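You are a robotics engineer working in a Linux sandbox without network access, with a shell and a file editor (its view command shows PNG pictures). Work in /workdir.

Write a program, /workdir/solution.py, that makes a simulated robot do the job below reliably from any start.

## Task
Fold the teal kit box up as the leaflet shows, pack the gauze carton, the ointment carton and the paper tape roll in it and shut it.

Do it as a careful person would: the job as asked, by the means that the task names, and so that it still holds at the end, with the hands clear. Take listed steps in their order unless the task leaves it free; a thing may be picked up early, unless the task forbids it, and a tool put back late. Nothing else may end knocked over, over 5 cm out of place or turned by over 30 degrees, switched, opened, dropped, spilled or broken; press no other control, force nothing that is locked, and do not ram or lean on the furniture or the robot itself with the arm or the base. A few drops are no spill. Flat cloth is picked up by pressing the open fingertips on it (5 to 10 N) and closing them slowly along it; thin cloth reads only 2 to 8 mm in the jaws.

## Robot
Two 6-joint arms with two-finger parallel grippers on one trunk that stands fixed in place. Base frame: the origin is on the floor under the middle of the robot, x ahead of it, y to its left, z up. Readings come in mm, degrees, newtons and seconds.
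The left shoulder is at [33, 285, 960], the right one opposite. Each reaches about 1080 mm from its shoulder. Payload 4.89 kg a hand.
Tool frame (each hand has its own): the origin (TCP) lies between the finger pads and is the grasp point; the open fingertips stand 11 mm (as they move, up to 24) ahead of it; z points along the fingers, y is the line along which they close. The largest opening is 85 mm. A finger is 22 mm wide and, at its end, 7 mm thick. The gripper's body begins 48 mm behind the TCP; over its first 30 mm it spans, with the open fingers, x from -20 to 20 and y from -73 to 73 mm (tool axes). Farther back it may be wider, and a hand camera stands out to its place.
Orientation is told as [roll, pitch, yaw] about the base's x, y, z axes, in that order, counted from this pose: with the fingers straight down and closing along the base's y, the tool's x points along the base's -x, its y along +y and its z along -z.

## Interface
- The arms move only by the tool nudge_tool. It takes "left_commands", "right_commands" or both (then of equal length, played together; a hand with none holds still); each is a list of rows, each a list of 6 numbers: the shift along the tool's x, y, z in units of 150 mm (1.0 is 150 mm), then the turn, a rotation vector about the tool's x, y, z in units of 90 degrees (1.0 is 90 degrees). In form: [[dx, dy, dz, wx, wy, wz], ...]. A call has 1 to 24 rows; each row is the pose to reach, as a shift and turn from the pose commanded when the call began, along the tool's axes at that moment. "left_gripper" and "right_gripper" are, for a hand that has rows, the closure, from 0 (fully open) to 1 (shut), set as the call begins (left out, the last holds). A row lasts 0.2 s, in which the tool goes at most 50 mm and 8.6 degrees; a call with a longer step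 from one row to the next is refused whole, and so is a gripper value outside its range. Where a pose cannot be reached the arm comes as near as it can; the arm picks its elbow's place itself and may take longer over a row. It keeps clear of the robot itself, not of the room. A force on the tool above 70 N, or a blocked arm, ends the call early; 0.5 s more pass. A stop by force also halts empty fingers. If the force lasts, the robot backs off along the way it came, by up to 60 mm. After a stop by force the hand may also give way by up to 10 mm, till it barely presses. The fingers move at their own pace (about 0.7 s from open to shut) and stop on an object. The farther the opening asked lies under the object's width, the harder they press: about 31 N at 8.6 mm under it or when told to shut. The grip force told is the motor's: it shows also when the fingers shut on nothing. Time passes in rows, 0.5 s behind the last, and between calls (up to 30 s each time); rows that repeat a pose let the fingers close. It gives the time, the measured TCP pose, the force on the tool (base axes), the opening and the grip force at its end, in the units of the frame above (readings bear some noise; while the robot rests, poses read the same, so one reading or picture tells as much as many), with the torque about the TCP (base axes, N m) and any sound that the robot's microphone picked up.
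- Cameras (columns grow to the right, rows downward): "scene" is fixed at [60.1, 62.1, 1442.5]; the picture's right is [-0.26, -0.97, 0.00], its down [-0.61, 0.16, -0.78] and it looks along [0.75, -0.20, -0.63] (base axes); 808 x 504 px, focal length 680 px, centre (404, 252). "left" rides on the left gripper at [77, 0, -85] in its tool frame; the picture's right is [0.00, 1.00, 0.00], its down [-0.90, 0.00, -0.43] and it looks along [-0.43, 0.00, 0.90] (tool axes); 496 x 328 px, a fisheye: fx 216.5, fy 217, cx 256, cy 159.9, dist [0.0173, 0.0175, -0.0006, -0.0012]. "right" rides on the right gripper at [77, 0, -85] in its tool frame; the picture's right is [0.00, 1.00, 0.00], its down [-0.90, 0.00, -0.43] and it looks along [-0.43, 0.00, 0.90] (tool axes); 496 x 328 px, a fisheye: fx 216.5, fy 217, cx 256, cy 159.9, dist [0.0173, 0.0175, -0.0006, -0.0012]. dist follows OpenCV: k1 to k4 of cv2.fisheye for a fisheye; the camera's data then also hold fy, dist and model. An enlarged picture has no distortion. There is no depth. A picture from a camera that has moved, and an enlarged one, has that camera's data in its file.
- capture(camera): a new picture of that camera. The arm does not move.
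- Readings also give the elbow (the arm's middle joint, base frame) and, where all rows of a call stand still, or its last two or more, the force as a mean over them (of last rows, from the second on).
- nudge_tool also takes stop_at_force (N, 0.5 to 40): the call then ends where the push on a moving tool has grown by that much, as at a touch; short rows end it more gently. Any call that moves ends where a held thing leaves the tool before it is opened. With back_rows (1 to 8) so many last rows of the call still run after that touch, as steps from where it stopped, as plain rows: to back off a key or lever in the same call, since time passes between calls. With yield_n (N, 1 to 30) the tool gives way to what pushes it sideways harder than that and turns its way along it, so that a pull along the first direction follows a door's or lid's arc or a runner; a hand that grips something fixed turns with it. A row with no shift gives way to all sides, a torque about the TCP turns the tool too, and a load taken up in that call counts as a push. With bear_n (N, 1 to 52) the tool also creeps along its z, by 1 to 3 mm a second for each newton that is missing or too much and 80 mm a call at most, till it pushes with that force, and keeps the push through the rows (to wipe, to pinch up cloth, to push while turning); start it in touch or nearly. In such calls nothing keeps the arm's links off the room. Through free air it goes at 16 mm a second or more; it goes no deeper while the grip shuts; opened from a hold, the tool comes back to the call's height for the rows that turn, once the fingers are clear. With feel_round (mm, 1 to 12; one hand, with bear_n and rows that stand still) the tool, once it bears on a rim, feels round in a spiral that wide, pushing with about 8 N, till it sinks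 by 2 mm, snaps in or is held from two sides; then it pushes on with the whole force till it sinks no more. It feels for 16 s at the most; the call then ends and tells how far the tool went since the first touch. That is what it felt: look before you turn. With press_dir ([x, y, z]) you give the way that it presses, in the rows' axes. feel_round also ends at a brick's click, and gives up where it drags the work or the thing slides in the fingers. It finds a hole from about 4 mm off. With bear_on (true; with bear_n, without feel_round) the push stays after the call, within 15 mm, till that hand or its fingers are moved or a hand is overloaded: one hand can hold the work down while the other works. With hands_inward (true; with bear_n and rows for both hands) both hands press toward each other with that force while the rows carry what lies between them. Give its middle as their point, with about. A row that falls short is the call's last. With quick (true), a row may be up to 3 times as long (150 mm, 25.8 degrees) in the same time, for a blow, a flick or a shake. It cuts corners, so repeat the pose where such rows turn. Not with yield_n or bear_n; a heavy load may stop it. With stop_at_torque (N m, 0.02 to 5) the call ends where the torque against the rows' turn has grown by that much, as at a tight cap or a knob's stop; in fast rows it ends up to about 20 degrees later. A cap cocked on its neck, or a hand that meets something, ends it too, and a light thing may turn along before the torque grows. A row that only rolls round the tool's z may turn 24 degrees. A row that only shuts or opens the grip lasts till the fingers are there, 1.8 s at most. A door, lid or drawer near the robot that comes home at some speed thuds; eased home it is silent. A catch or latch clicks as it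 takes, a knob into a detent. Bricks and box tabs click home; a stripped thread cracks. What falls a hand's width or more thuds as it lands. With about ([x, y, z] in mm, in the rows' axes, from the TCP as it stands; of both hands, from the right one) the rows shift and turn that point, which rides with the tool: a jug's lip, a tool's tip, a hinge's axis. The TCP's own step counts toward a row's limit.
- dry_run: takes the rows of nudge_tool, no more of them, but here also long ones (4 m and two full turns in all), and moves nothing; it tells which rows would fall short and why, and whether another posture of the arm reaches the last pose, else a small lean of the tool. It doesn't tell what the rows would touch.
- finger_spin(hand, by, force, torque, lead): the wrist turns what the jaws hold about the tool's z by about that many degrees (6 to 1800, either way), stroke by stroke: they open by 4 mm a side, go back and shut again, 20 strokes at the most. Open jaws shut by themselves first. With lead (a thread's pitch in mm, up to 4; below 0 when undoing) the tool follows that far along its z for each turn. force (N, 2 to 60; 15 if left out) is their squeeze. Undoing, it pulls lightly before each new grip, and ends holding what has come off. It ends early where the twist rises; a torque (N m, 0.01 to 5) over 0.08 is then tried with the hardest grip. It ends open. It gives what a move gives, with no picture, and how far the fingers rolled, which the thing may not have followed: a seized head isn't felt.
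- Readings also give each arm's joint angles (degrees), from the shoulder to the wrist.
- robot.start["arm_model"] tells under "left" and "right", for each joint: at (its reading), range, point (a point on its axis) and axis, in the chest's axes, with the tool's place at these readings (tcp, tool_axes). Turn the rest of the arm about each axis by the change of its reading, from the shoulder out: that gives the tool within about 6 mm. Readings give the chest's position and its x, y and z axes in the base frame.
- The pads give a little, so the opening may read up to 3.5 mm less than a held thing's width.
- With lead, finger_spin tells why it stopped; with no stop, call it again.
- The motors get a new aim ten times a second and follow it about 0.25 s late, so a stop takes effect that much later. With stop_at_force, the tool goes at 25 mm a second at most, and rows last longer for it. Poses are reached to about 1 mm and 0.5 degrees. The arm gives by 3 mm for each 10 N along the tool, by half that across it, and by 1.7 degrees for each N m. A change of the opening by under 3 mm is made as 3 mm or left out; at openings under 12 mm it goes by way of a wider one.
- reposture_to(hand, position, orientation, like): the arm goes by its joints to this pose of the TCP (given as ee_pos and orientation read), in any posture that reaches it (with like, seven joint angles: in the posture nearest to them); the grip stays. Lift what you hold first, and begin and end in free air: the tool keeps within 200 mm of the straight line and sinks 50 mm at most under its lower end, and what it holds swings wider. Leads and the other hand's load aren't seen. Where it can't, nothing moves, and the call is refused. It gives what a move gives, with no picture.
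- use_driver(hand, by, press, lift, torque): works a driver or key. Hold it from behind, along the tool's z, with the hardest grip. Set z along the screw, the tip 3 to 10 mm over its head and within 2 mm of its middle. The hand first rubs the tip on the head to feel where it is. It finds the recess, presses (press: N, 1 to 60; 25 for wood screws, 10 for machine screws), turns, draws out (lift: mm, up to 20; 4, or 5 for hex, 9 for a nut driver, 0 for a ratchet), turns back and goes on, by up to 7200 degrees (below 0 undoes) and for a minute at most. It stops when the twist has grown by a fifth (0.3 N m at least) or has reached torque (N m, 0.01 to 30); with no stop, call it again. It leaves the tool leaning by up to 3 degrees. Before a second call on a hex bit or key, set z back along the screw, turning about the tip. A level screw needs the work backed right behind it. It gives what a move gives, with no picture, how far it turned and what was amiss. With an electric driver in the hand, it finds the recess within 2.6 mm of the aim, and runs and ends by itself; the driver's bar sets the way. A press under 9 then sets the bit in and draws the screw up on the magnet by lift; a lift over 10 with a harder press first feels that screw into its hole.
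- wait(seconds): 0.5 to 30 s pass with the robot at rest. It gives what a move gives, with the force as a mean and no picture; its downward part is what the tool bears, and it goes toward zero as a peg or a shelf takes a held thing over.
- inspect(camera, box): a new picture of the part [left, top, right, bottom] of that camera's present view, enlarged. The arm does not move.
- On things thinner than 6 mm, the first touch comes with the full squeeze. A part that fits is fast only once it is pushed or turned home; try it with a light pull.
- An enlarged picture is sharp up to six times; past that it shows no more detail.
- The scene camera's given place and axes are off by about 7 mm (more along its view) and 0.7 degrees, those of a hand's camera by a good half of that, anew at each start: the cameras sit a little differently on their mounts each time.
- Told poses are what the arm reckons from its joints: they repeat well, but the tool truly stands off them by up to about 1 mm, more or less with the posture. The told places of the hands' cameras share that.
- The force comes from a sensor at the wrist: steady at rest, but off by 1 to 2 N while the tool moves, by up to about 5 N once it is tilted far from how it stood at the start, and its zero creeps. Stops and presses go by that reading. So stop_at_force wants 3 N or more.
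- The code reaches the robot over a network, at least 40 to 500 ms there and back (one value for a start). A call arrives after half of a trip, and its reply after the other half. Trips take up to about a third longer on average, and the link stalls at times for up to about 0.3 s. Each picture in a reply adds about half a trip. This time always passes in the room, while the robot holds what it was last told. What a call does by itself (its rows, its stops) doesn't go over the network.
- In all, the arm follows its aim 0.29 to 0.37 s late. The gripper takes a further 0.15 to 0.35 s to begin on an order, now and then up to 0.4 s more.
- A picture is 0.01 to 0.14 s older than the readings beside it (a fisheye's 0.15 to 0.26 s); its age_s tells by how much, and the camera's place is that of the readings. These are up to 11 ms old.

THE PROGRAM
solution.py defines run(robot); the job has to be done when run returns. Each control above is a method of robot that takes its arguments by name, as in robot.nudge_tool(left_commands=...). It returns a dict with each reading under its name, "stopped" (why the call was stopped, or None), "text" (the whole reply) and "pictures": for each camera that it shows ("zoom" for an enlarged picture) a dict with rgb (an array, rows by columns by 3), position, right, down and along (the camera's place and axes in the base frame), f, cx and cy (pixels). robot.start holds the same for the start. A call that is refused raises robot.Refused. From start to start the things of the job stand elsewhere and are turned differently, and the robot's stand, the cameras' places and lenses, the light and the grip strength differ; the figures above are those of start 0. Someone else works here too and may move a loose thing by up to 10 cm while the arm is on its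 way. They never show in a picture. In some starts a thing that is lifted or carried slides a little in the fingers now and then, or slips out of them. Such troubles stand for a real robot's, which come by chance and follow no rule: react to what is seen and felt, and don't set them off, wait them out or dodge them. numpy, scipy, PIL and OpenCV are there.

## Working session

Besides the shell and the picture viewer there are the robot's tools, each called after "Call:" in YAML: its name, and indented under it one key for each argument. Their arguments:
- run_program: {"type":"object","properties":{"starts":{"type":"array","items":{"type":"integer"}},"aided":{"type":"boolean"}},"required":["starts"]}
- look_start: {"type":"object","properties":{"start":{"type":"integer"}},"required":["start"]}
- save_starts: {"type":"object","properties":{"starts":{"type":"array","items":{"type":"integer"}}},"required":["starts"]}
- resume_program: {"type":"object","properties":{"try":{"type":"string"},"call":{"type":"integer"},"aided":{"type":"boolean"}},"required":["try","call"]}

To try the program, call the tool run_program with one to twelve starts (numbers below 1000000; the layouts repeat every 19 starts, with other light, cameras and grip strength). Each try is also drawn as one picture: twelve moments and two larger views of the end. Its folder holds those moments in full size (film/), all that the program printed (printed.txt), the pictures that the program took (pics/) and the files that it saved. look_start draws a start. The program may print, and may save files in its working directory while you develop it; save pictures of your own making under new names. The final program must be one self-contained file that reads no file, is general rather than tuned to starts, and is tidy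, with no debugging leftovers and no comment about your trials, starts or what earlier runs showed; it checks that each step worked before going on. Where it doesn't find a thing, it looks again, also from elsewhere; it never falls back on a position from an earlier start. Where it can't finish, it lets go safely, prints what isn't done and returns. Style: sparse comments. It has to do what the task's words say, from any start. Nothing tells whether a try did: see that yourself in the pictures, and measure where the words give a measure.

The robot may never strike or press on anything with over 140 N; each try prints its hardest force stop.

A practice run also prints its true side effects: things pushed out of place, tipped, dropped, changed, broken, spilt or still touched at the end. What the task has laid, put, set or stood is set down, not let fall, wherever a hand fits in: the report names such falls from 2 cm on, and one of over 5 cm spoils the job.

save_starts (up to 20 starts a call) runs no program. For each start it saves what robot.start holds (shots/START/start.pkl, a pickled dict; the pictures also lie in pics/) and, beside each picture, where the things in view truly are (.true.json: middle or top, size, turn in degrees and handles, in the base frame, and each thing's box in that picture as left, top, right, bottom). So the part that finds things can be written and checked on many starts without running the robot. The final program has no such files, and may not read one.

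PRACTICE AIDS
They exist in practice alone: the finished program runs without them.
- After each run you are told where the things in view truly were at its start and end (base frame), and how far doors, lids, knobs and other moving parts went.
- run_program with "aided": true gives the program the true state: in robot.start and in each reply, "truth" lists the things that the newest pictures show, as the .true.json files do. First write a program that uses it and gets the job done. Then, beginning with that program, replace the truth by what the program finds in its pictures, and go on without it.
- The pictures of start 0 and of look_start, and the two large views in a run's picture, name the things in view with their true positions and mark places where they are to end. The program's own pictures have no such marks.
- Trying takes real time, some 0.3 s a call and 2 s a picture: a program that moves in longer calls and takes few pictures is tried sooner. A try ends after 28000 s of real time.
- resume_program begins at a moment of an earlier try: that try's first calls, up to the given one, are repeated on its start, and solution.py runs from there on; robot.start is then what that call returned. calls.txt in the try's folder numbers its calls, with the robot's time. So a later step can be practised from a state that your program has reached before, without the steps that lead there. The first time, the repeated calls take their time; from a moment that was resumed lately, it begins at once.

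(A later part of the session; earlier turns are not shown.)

View /tmp/m0.png

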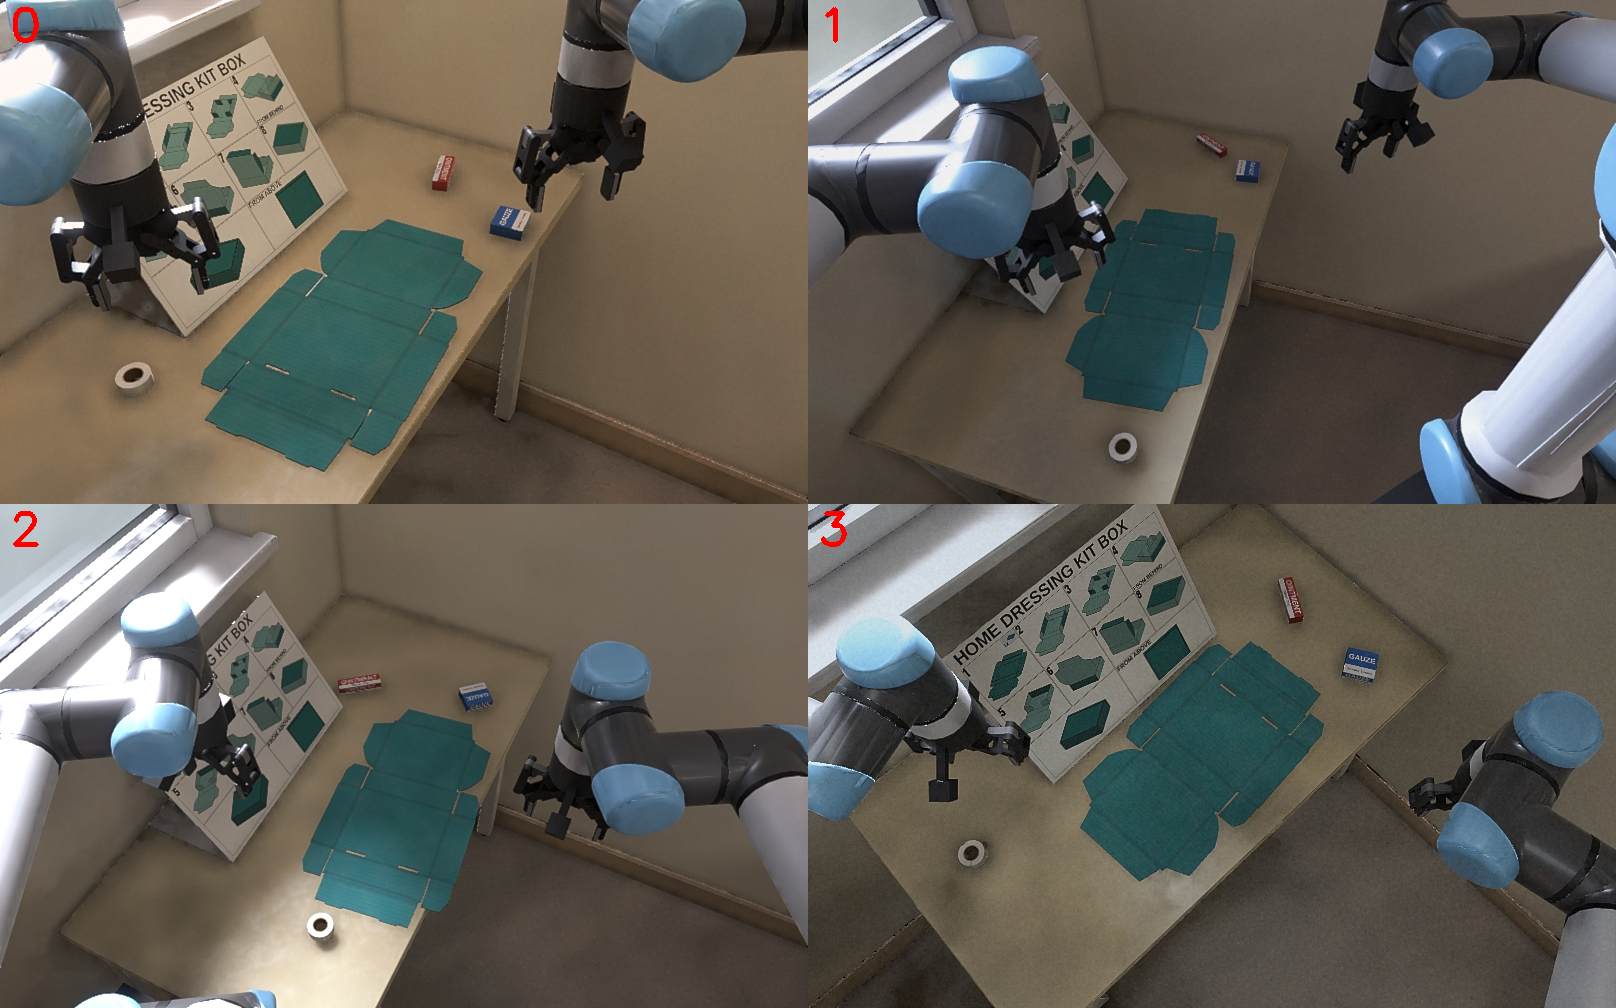

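View /tmp/m1.png

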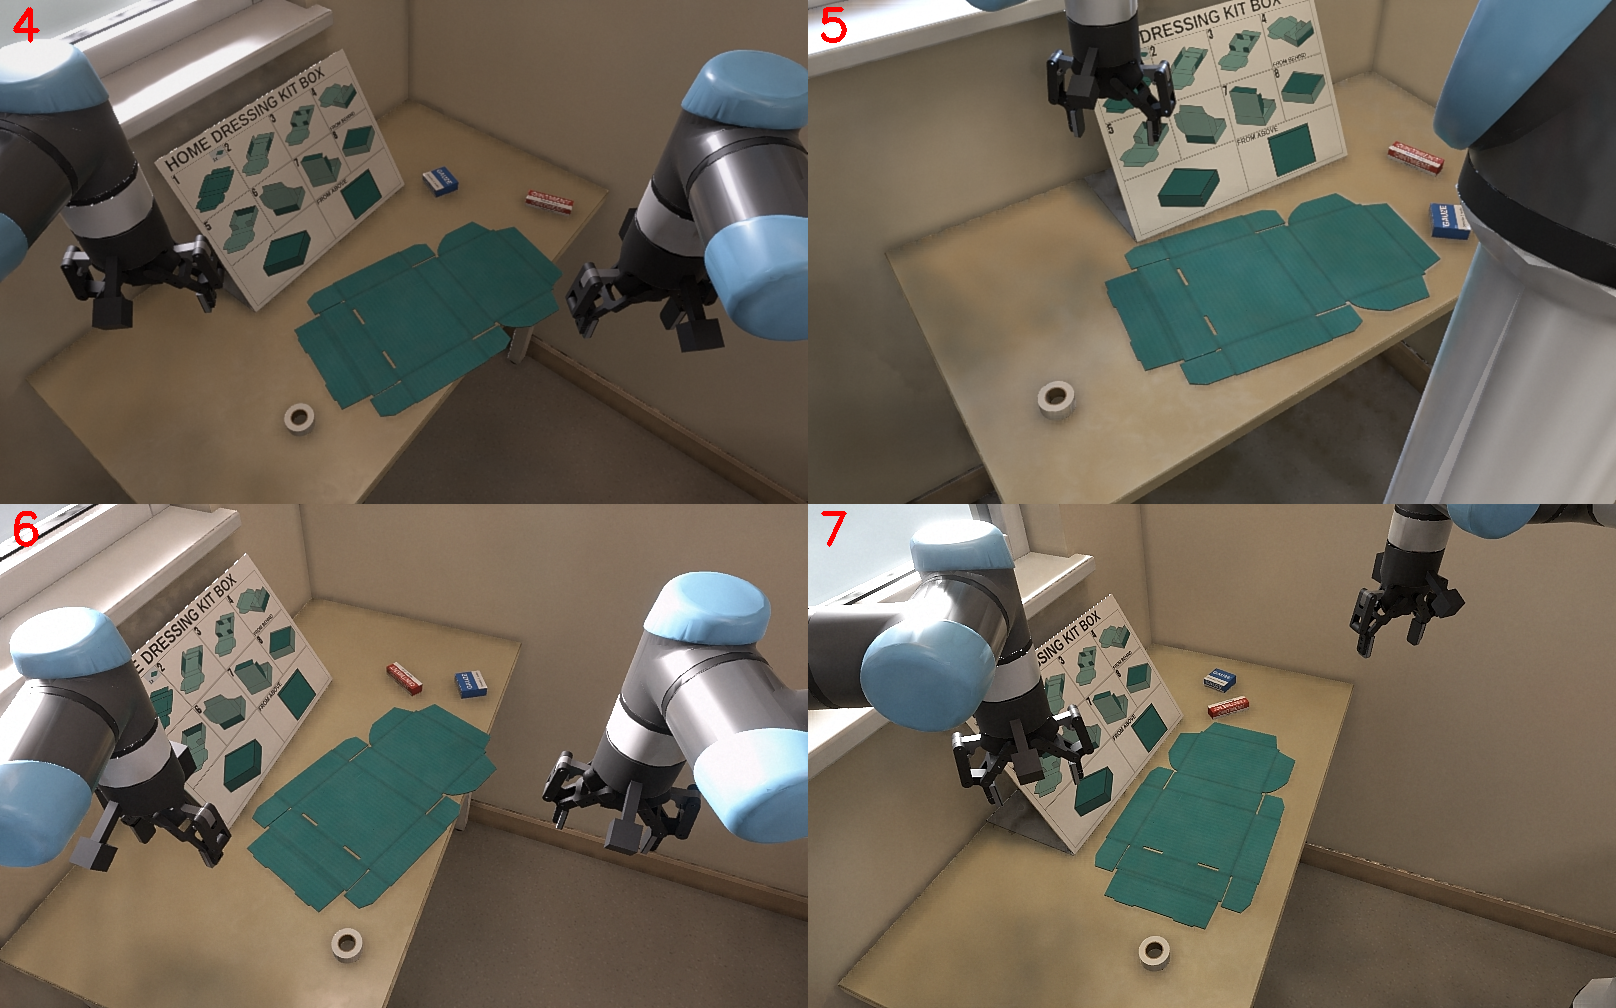

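View /tmp/m2.png

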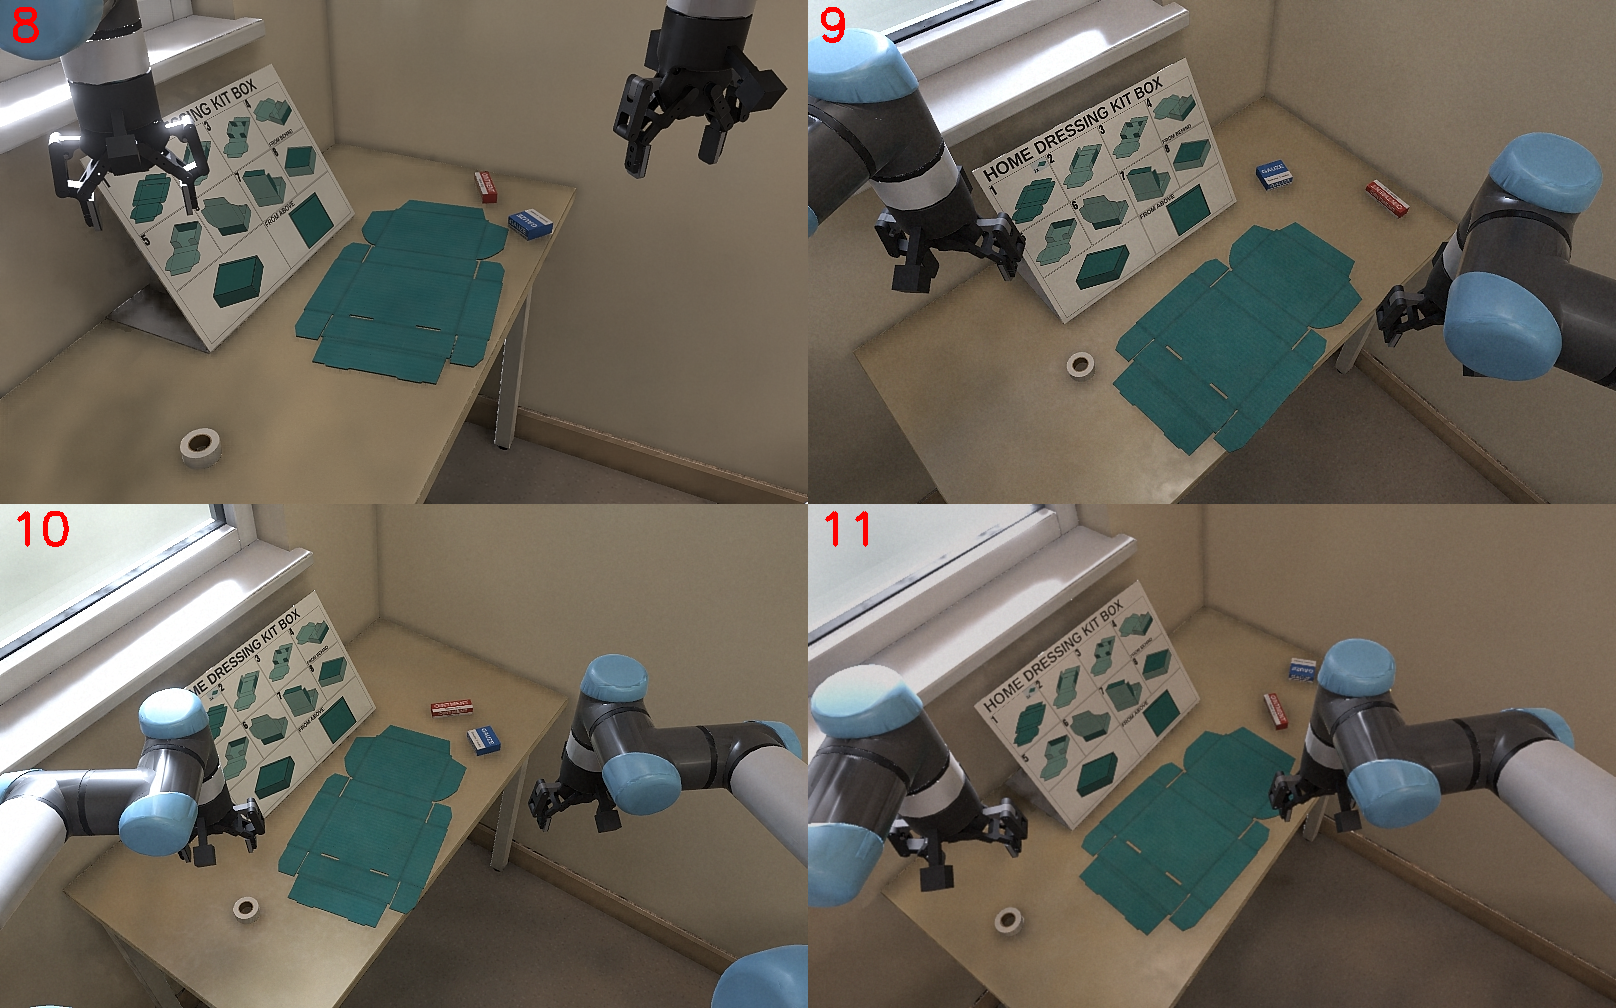

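View /tmp/m3.png

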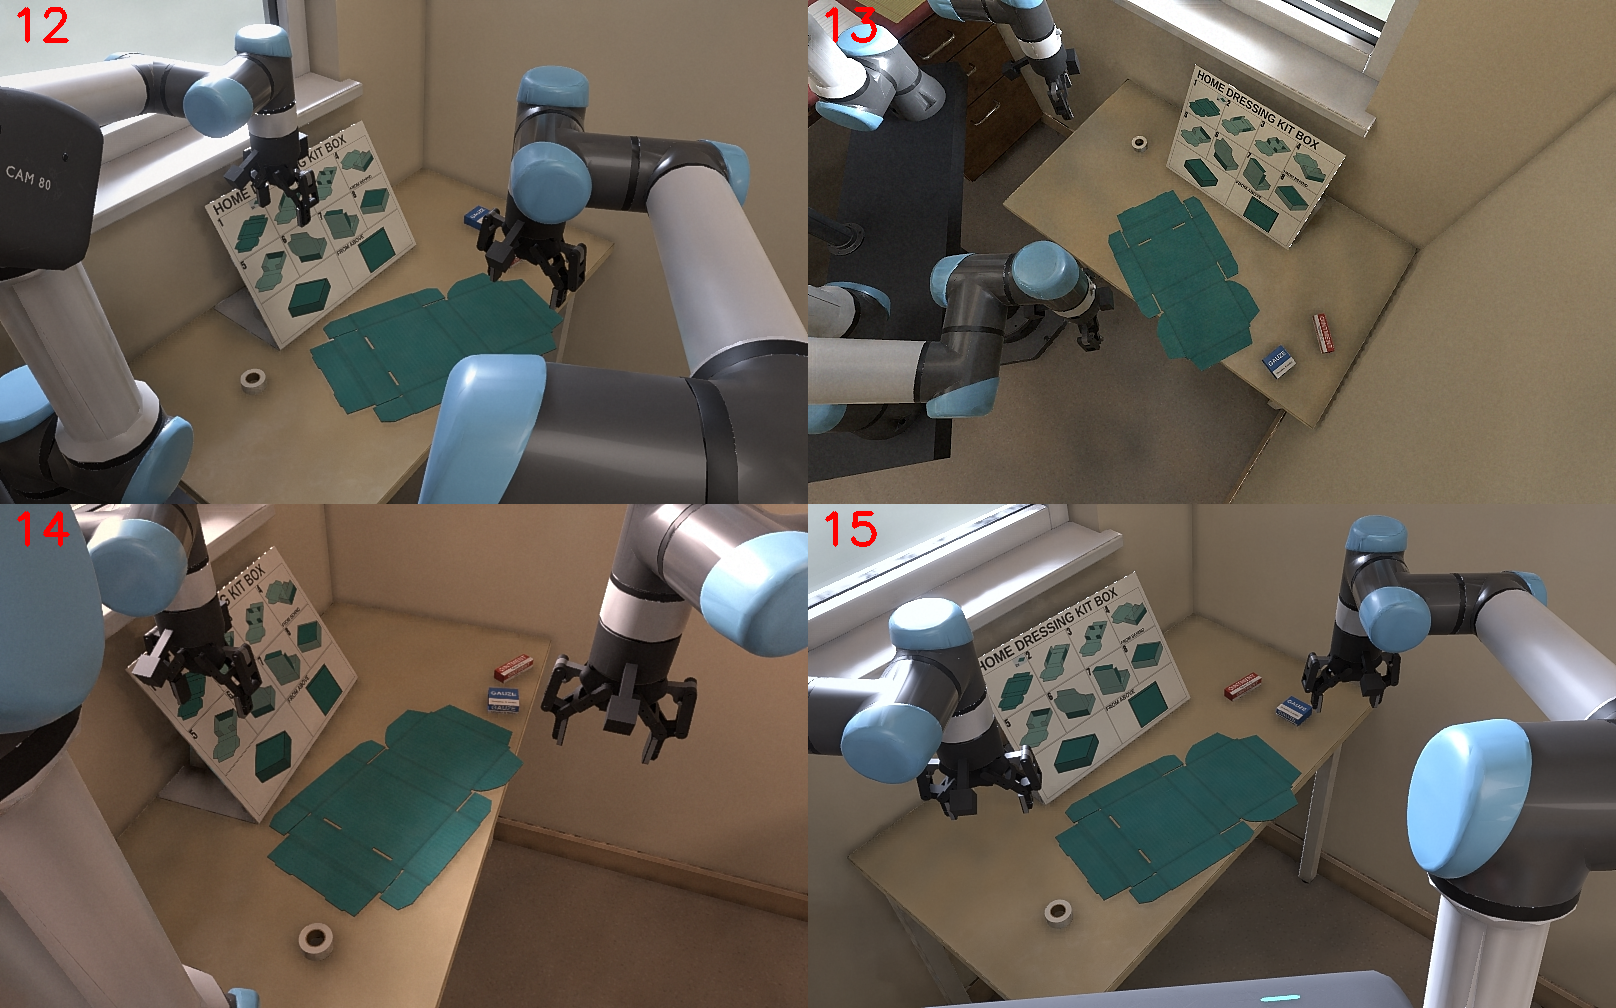

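View /tmp/m4.png

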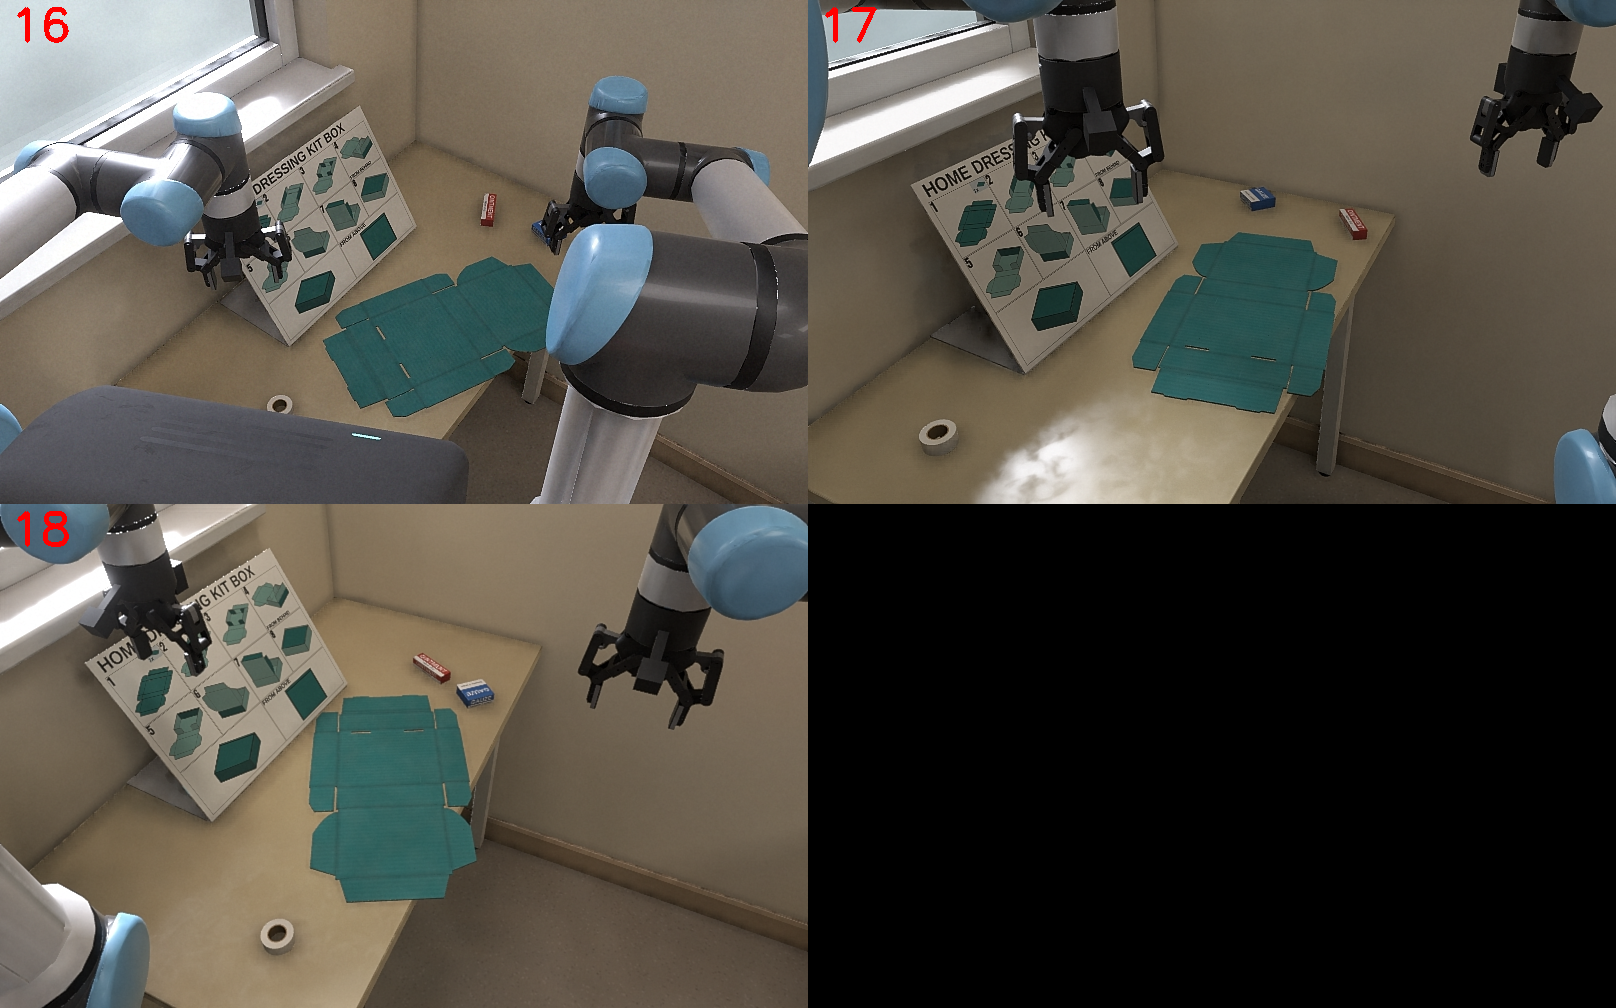

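```bash
cd /workdir; python3 -c "
import json,numpy as np
for i in range(19):
    T={}
    for c in ['left','right','scene']:
        for t in json.load(open(f'shots/{i}/pics/000_{c}.true.json'))['things']: T[t['name']]=t
    print(i,' | '.join(f\"{n.split()[0]} {T[n]['centre']} {T[n]['size']} {T[n]['yaw']}\" for n in ['teal kit box','gauze carton','ointment carton','paper tape roll'] if n in T))
    if i<3: print(list(T))
"
cat > solution.py <<'E'
def run(robot):
    for b in ([140,0,420,290],[140,120,260,240],[200,70,320,190],[270,10,390,130],[160,170,300,290],[240,110,380,230],[310,50,420,170]):
        robot.inspect(camera='scene',box=b)
    for b in ([260,130,530,390],[340,130,530,290],[260,230,450,390]):
        robot.inspect(camera='scene',box=b)
E
```

```text
0 teal [728.0, -20.0, 741.0] [183.0, 148.0, 3.0] -131.0 | gauze [924.0, -357.0, 751.0] [58.0, 55.0, 22.0] -38.0 | ointment [1105.0, -297.0, 750.0] [92.0, 28.0, 21.0] 153.0 | paper [734.0, 243.0, 749.0] [44.0, 44.0, 19.0] -72.0
['teal kit box', 'gauze carton', 'teal kit box inside', 'ointment carton', 'paper tape roll', 'teal kit box inner wall', 'teal kit box left front ear', 'teal kit box wall top', 'teal kit box front wall', 'teal kit box right back ear', 'teal kit box right lid wing', 'teal kit box left side', 'teal kit box right side', 'teal kit box right front ear', 'teal kit box back wall', 'teal kit box lid']
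1 teal [726.0, -142.0, 741.0] [183.0, 148.0, 3.0] 52.0 | gauze [911.0, -460.0, 751.0] [58.0, 55.0, 22.0] 143.0 | ointment [1048.0, -430.0, 750.0] [92.0, 28.0, 21.0] -166.0 | paper [417.0, 70.0, 749.0] [44.0, 44.0, 19.0] 71.0
['teal kit box', 'gauze carton', 'teal kit box inside', 'ointment carton', 'paper tape roll', 'teal kit box lid flap', 'teal kit box right lid wing', 'teal kit box lid', 'teal kit box back wall', 'teal kit box left lid wing', 'teal kit box right back ear', 'teal kit box left front ear', 'teal kit box left back ear', 'teal kit box left side', 'teal kit box right side', 'leaflet']
2 teal [619.0, 316.0, 741.0] [183.0, 148.0, 3.0] -83.0 | gauze [994.0, 304.0, 751.0] [58.0, 55.0, 22.0] 133.0 | ointment [920.0, 549.0, 750.0] [92.0, 28.0, 21.0] -51.0 | paper [391.0, 340.0, 749.0] [44.0, 44.0, 19.0] 145.0
['teal kit box', 'gauze carton', 'teal kit box inside', 'ointment carton', 'paper tape roll', 'teal kit box left front ear', 'teal kit box right front ear', 'teal kit box right side', 'leaflet', 'teal kit box inner wall', 'teal kit box wall top', 'teal kit box left side', 'teal kit box front wall', 'teal kit box right back ear']
3 teal [751.0, -277.0, 741.0] [183.0, 148.0, 3.0] 50.0 | gauze [888.0, -529.0, 751.0] [58.0, 55.0, 22.0] -103.0 | ointment [1030.0, -400.0, 750.0] [92.0, 28.0, 21.0] -166.0 | paper [512.0, 142.0, 749.0] [44.0, 44.0, 19.0] -93.0
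4 teal [702.0, -166.0, 741.0] [183.0, 148.0, 3.0] -154.0 | gauze [1035.0, -276.0, 751.0] [58.0, 55.0, 22.0] -159.0 | ointment [946.0, -488.0, 750.0] [92.0, 28.0, 21.0] -118.0 | paper [535.0, 17.0, 749.0] [44.0, 44.0, 19.0] -116.0
5 teal [658.0, -114.0, 741.0] [183.0, 148.0, 3.0] -145.0 | gauze [851.0, -414.0, 751.0] [58.0, 55.0, 22.0] 4.0 | ointment [1011.0, -365.0, 750.0] [92.0, 28.0, 21.0] -116.0 | paper [417.0, 71.0, 749.0] [44.0, 44.0, 19.0] -15.0
6 teal [658.0, 308.0, 741.0] [183.0, 148.0, 3.0] -110.0 | gauze [1040.0, 215.0, 751.0] [58.0, 55.0, 22.0] 32.0 | ointment [1008.0, 353.0, 750.0] [92.0, 28.0, 21.0] 58.0 | paper [430.0, 224.0, 749.0] [44.0, 44.0, 19.0] -3.0
7 teal [678.0, -135.0, 741.0] [183.0, 148.0, 3.0] -134.0 | gauze [1075.0, -367.0, 751.0] [58.0, 55.0, 22.0] -148.0 | ointment [970.0, -340.0, 750.0] [92.0, 28.0, 21.0] 92.0 | paper [483.0, 8.0, 749.0] [44.0, 44.0, 19.0] -152.0
8 teal [763.0, -186.0, 741.0] [183.0, 148.0, 3.0] -125.0 | gauze [871.0, -464.0, 751.0] [58.0, 55.0, 22.0] 9.0 | ointment [1028.0, -454.0, 750.0] [92.0, 28.0, 21.0] 164.0 | paper [563.0, 143.0, 749.0] [44.0, 44.0, 19.0] 117.0
9 teal [627.0, -231.0, 741.0] [183.0, 148.0, 3.0] -130.0 | gauze [1020.0, -331.0, 751.0] [58.0, 55.0, 22.0] -65.0 | ointment [965.0, -560.0, 750.0] [92.0, 28.0, 21.0] 39.0 | paper [572.0, 0.0, 749.0] [44.0, 44.0, 19.0] 17.0
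10 teal [741.0, -39.0, 741.0] [183.0, 148.0, 3.0] -121.0 | gauze [941.0, -324.0, 751.0] [58.0, 55.0, 22.0] -172.0 | ointment [1051.0, -279.0, 750.0] [92.0, 28.0, 21.0] -91.0 | paper [619.0, 198.0, 749.0] [44.0, 44.0, 19.0] -60.0
11 teal [676.0, -82.0, 741.0] [183.0, 148.0, 3.0] -139.0 | gauze [1066.0, -436.0, 751.0] [58.0, 55.0, 22.0] 68.0 | ointment [950.0, -342.0, 750.0] [92.0, 28.0, 21.0] -176.0 | paper [559.0, 224.0, 749.0] [44.0, 44.0, 19.0] 135.0
12 teal [641.0, 253.0, 741.0] [183.0, 148.0, 3.0] -114.0 | gauze [1068.0, 381.0, 751.0] [58.0, 55.0, 22.0] -3.0 | ointment [1007.0, 240.0, 750.0] [92.0, 28.0, 21.0] -10.0 | paper [393.0, 419.0, 749.0] [44.0, 44.0, 19.0] -30.0
13 teal [720.0, -156.0, 741.0] [183.0, 148.0, 3.0] -162.0 | gauze [932.0, -473.0, 751.0] [58.0, 55.0, 22.0] 27.0 | ointment [1054.0, -425.0, 750.0] [92.0, 28.0, 21.0] -90.0 | paper [671.0, 199.0, 749.0] [44.0, 44.0, 19.0] -14.0
14 teal [616.0, 319.0, 741.0] [183.0, 148.0, 3.0] -107.0 | gauze [959.0, 199.0, 751.0] [58.0, 55.0, 22.0] -76.0 | ointment [1077.0, 202.0, 750.0] [92.0, 28.0, 21.0] -30.0 | paper [368.0, 319.0, 749.0] [44.0, 44.0, 19.0] -57.0
15 teal [741.0, -34.0, 741.0] [183.0, 148.0, 3.0] -150.0 | gauze [1009.0, -351.0, 751.0] [58.0, 55.0, 22.0] -138.0 | ointment [1107.0, -253.0, 750.0] [92.0, 28.0, 21.0] -55.0 | paper [556.0, 148.0, 749.0] [44.0, 44.0, 19.0] 48.0
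16 teal [644.0, -225.0, 741.0] [183.0, 148.0, 3.0] -161.0 | gauze [892.0, -552.0, 751.0] [58.0, 55.0, 22.0] 22.0 | ointment [983.0, -436.0, 750.0] [92.0, 28.0, 21.0] 161.0 | paper [522.0, 52.0, 749.0] [44.0, 44.0, 19.0] 157.0
17 teal [722.0, -195.0, 741.0] [183.0, 148.0, 3.0] -123.0 | gauze [1120.0, -386.0, 751.0] [58.0, 55.0, 22.0] -177.0 | ointment [955.0, -519.0, 750.0] [92.0, 28.0, 21.0] 169.0 | paper [620.0, 247.0, 749.0] [44.0, 44.0, 19.0] 79.0
18 teal [711.0, 257.0, 741.0] [183.0, 148.0, 3.0] 118.0 | gauze [941.0, 173.0, 751.0] [58.0, 55.0, 22.0] 136.0 | ointment [986.0, 287.0, 750.0] [92.0, 28.0, 21.0] -116.0 | paper [323.0, 236.0, 749.0] [44.0, 44.0, 19.0] 96.0
```

Call:
run_program:
  starts: [3]
  aided: true

```text
start 3: the program ran to its end; ended at 2 s after 10 calls; force stops 0; side effects: none; picture: runs/002_start3/film.png
truly, at the start (base frame, mm): teal kit box middle [751.0, -277.0, 741.0], turned 50.0 degrees; gauze carton middle [888.0, -529.0, 751.0], turned -103.0 degrees; teal kit box inside top [750.0, -276.0, 743.0], turned 50.0 degrees; ointment carton middle [1030.0, -400.0, 750.0], turned -166.0 degrees; paper tape roll middle [512.0, 142.0, 749.0], turned -93.0 degrees; teal kit box right lid wing middle [668.0, -73.0, 741.0], turned to 0.0 degrees (shut 90.0, open 0.0); teal kit box lid flap middle [535.0, -99.0, 741.0], turned to 0.0 degrees (shut 90.0, open 0.0); teal kit box lid middle [604.0, -156.0, 741.0], turned to 0.0 degrees (shut 90.0, open 0.0); leaflet middle [862.0, -47.0, 873.0], turned -42.0 degrees; teal kit box left side middle [677.0, -367.0, 741.0], turned to 0.0 degrees (shut 90.0, open 0.0); teal kit box left front ear middle [754.0, -430.0, 741.0], turned to -0.0 degrees (shut 90.0, open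 0.0); teal kit box right back ear middle [749.0, -126.0, 741.0], turned to 0.0 degrees (shut 90.0, open 0.0); teal kit box left back ear middle [602.0, -304.0, 741.0], turned to 0.0 degrees (shut 90.0, open 0.0); teal kit box back wall middle [675.0, -215.0, 741.0], turned to -0.0 degrees (shut 90.0, open 0.0); teal kit box left lid wing middle [534.0, -235.0, 741.0], turned to 0.0 degrees (shut 90.0, open 0.0); teal kit box right side middle [825.0, -188.0, 741.0], turned to 0.0 degrees (shut 90.0, open 0.0)
truly, at the end (base frame, mm): teal kit box middle [751.0, -277.0, 741.0], turned 50.0 degrees; gauze carton middle [888.0, -529.0, 751.0], turned -103.0 degrees; teal kit box inside top [750.0, -276.0, 743.0], turned 50.0 degrees; ointment carton middle [1030.0, -400.0, 750.0], turned -166.0 degrees; paper tape roll middle [512.0, 142.0, 749.0], turned -93.0 degrees; teal kit box right lid wing middle [668.0, -73.0, 741.0], turned to 0.0 degrees (shut 90.0, open 0.0); teal kit box lid flap middle [535.0, -99.0, 741.0], turned to 0.0 degrees (shut 90.0, open 0.0); teal kit box lid middle [604.0, -156.0, 741.0], turned to 0.0 degrees (shut 90.0, open 0.0); leaflet middle [862.0, -47.0, 873.0], turned -42.0 degrees; teal kit box left side middle [677.0, -367.0, 741.0], turned to 0.0 degrees (shut 90.0, open 0.0); teal kit box left front ear middle [754.0, -430.0, 741.0], turned to -0.0 degrees (shut 90.0, open 0.0); teal kit box right back ear middle [749.0, -126.0, 741.0], turned to 0.0 degrees (shut 90.0, open 0.0); teal kit box left back ear middle [602.0, -304.0, 741.0], turned to 0.0 degrees (shut 90.0, open 0.0); teal kit box back wall middle [675.0, -215.0, 741.0], turned to -0.0 degrees (shut 90.0, open 0.0); teal kit box left lid wing middle [534.0, -235.0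, 741.0], turned to 0.0 degrees (shut 90.0, open 0.0); teal kit box right side middle [825.0, -188.0, 741.0], turned to 0.0 degrees (shut 90.0, open 0.0)
truly, parts that move: teal kit box right lid wing turns from 90 (shut) to 0 (open) degrees: 0 at the start, 0 to 0 on the way, 0 at the end; teal kit box lid flap turns from 90 (shut) to 0 (open) degrees: 0 at the start, 0 to 0 on the way, 0 at the end; teal kit box lid turns from 90 (shut) to 0 (open) degrees: 0 at the start, 0 to 0 on the way, 0 at the end; teal kit box left side turns from 90 (shut) to 0 (open) degrees: 0 at the start, 0 to 0 on the way, 0 at the end; teal kit box left front ear turns from 90 (shut) to 0 (open) degrees: -0 at the start, -0 to -0 on the way, -0 at the end; teal kit box right back ear turns from 90 (shut) to 0 (open) degrees: 0 at the start, 0 to 0 on the way, 0 at the end; teal kit box left back ear turns from 90 (shut) to 0 (open) degrees: 0 at the start, 0 to 0 on the way, 0 at the end; teal kit box back wall turns from 90 (shut) to 0 (open) degrees: -0 at the start, -0 to -0 on the way, -0 at the end
```

```bash
cd /workdir; ls -R runs; cat runs/002_start3/calls.txt; python3 -c "
import cv2,glob
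for f in sorted(glob.glob('runs/002_start3/pics/*.png')): print(f,cv2.imread(f).shape)"
```

```text
runs:
002_start3

runs/002_start3:
calls.txt
film
film.png
pics
printed.txt
solution.py

runs/002_start3/film:
00_0s.png
01_0s.png
02_0s.png
03_0s.png
04_0s.png
05_0s.png
06_2s.png
07_2s.png
08_2s.png
09_2s.png
10_2s.png
11_2s.png

runs/002_start3/pics:
000_left.json
000_left.png
000_right.json
000_right.png
000_scene.json
000_scene.png
001_zoom.json
001_zoom.png
002_zoom.json
002_zoom.png
003_zoom.json
003_zoom.png
004_zoom.json
004_zoom.png
005_zoom.json
005_zoom.png
006_zoom.json
006_zoom.png
007_zoom.json
007_zoom.png
008_zoom.json
008_zoom.png
009_zoom.json
009_zoom.png
010_zoom.json
010_zoom.png
1 0.1 s inspect
2 0.3 s inspect
3 0.5 s inspect
4 0.6 s inspect
5 0.8 s inspect
6 1.0 s inspect
7 1.2 s inspect
8 1.4 s inspect
9 1.5 s inspect
10 1.7 s inspect
runs/002_start3/pics/000_left.png (328, 496, 3)
runs/002_start3/pics/000_right.png (328, 496, 3)
runs/002_start3/pics/000_scene.png (504, 808, 3)
runs/002_start3/pics/001_zoom.png (504, 808, 3)
runs/002_start3/pics/002_zoom.png (504, 808, 3)
runs/002_start3/pics/003_zoom.png (504, 808, 3)
runs/002_start3/pics/004_zoom.png (504, 808, 3)
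runs/002_start3/pics/005_zoom.png (504, 808, 3)
runs/002_start3/pics/006_zoom.png (504, 808, 3)
runs/002_start3/pics/007_zoom.png (504, 808, 3)
runs/002_start3/pics/008_zoom.png (504, 808, 3)
runs/002_start3/pics/009_zoom.png (504, 808, 3)
runs/002_start3/pics/010_zoom.png (504, 808, 3)
```

```bash
cd /workdir/runs/002_start3/pics; python3 -c "
import cv2,numpy as np
I=[cv2.imread(f'{i:03d}_zoom.png') for i in range(1,11)]
cv2.imwrite('/tmp/a.png',np.vstack([np.hstack(I[1:3]),np.hstack(I[3:5])]))
cv2.imwrite('/tmp/b.png',np.vstack([np.hstack(I[5:7]),np.hstack(I[8:10])]))
"; cat 003_zoom.json
```

```text
{"position": [296.1, -266.9, 1814.0], "right": [0.0274, -0.9996, 0.0], "down": [-0.9344, -0.0256, -0.3553], "along": [0.3552, 0.0097, -0.9347], "f": 2681.2, "cx": 1008.8, "cy": 764.4, "age_s": 0.03}
```

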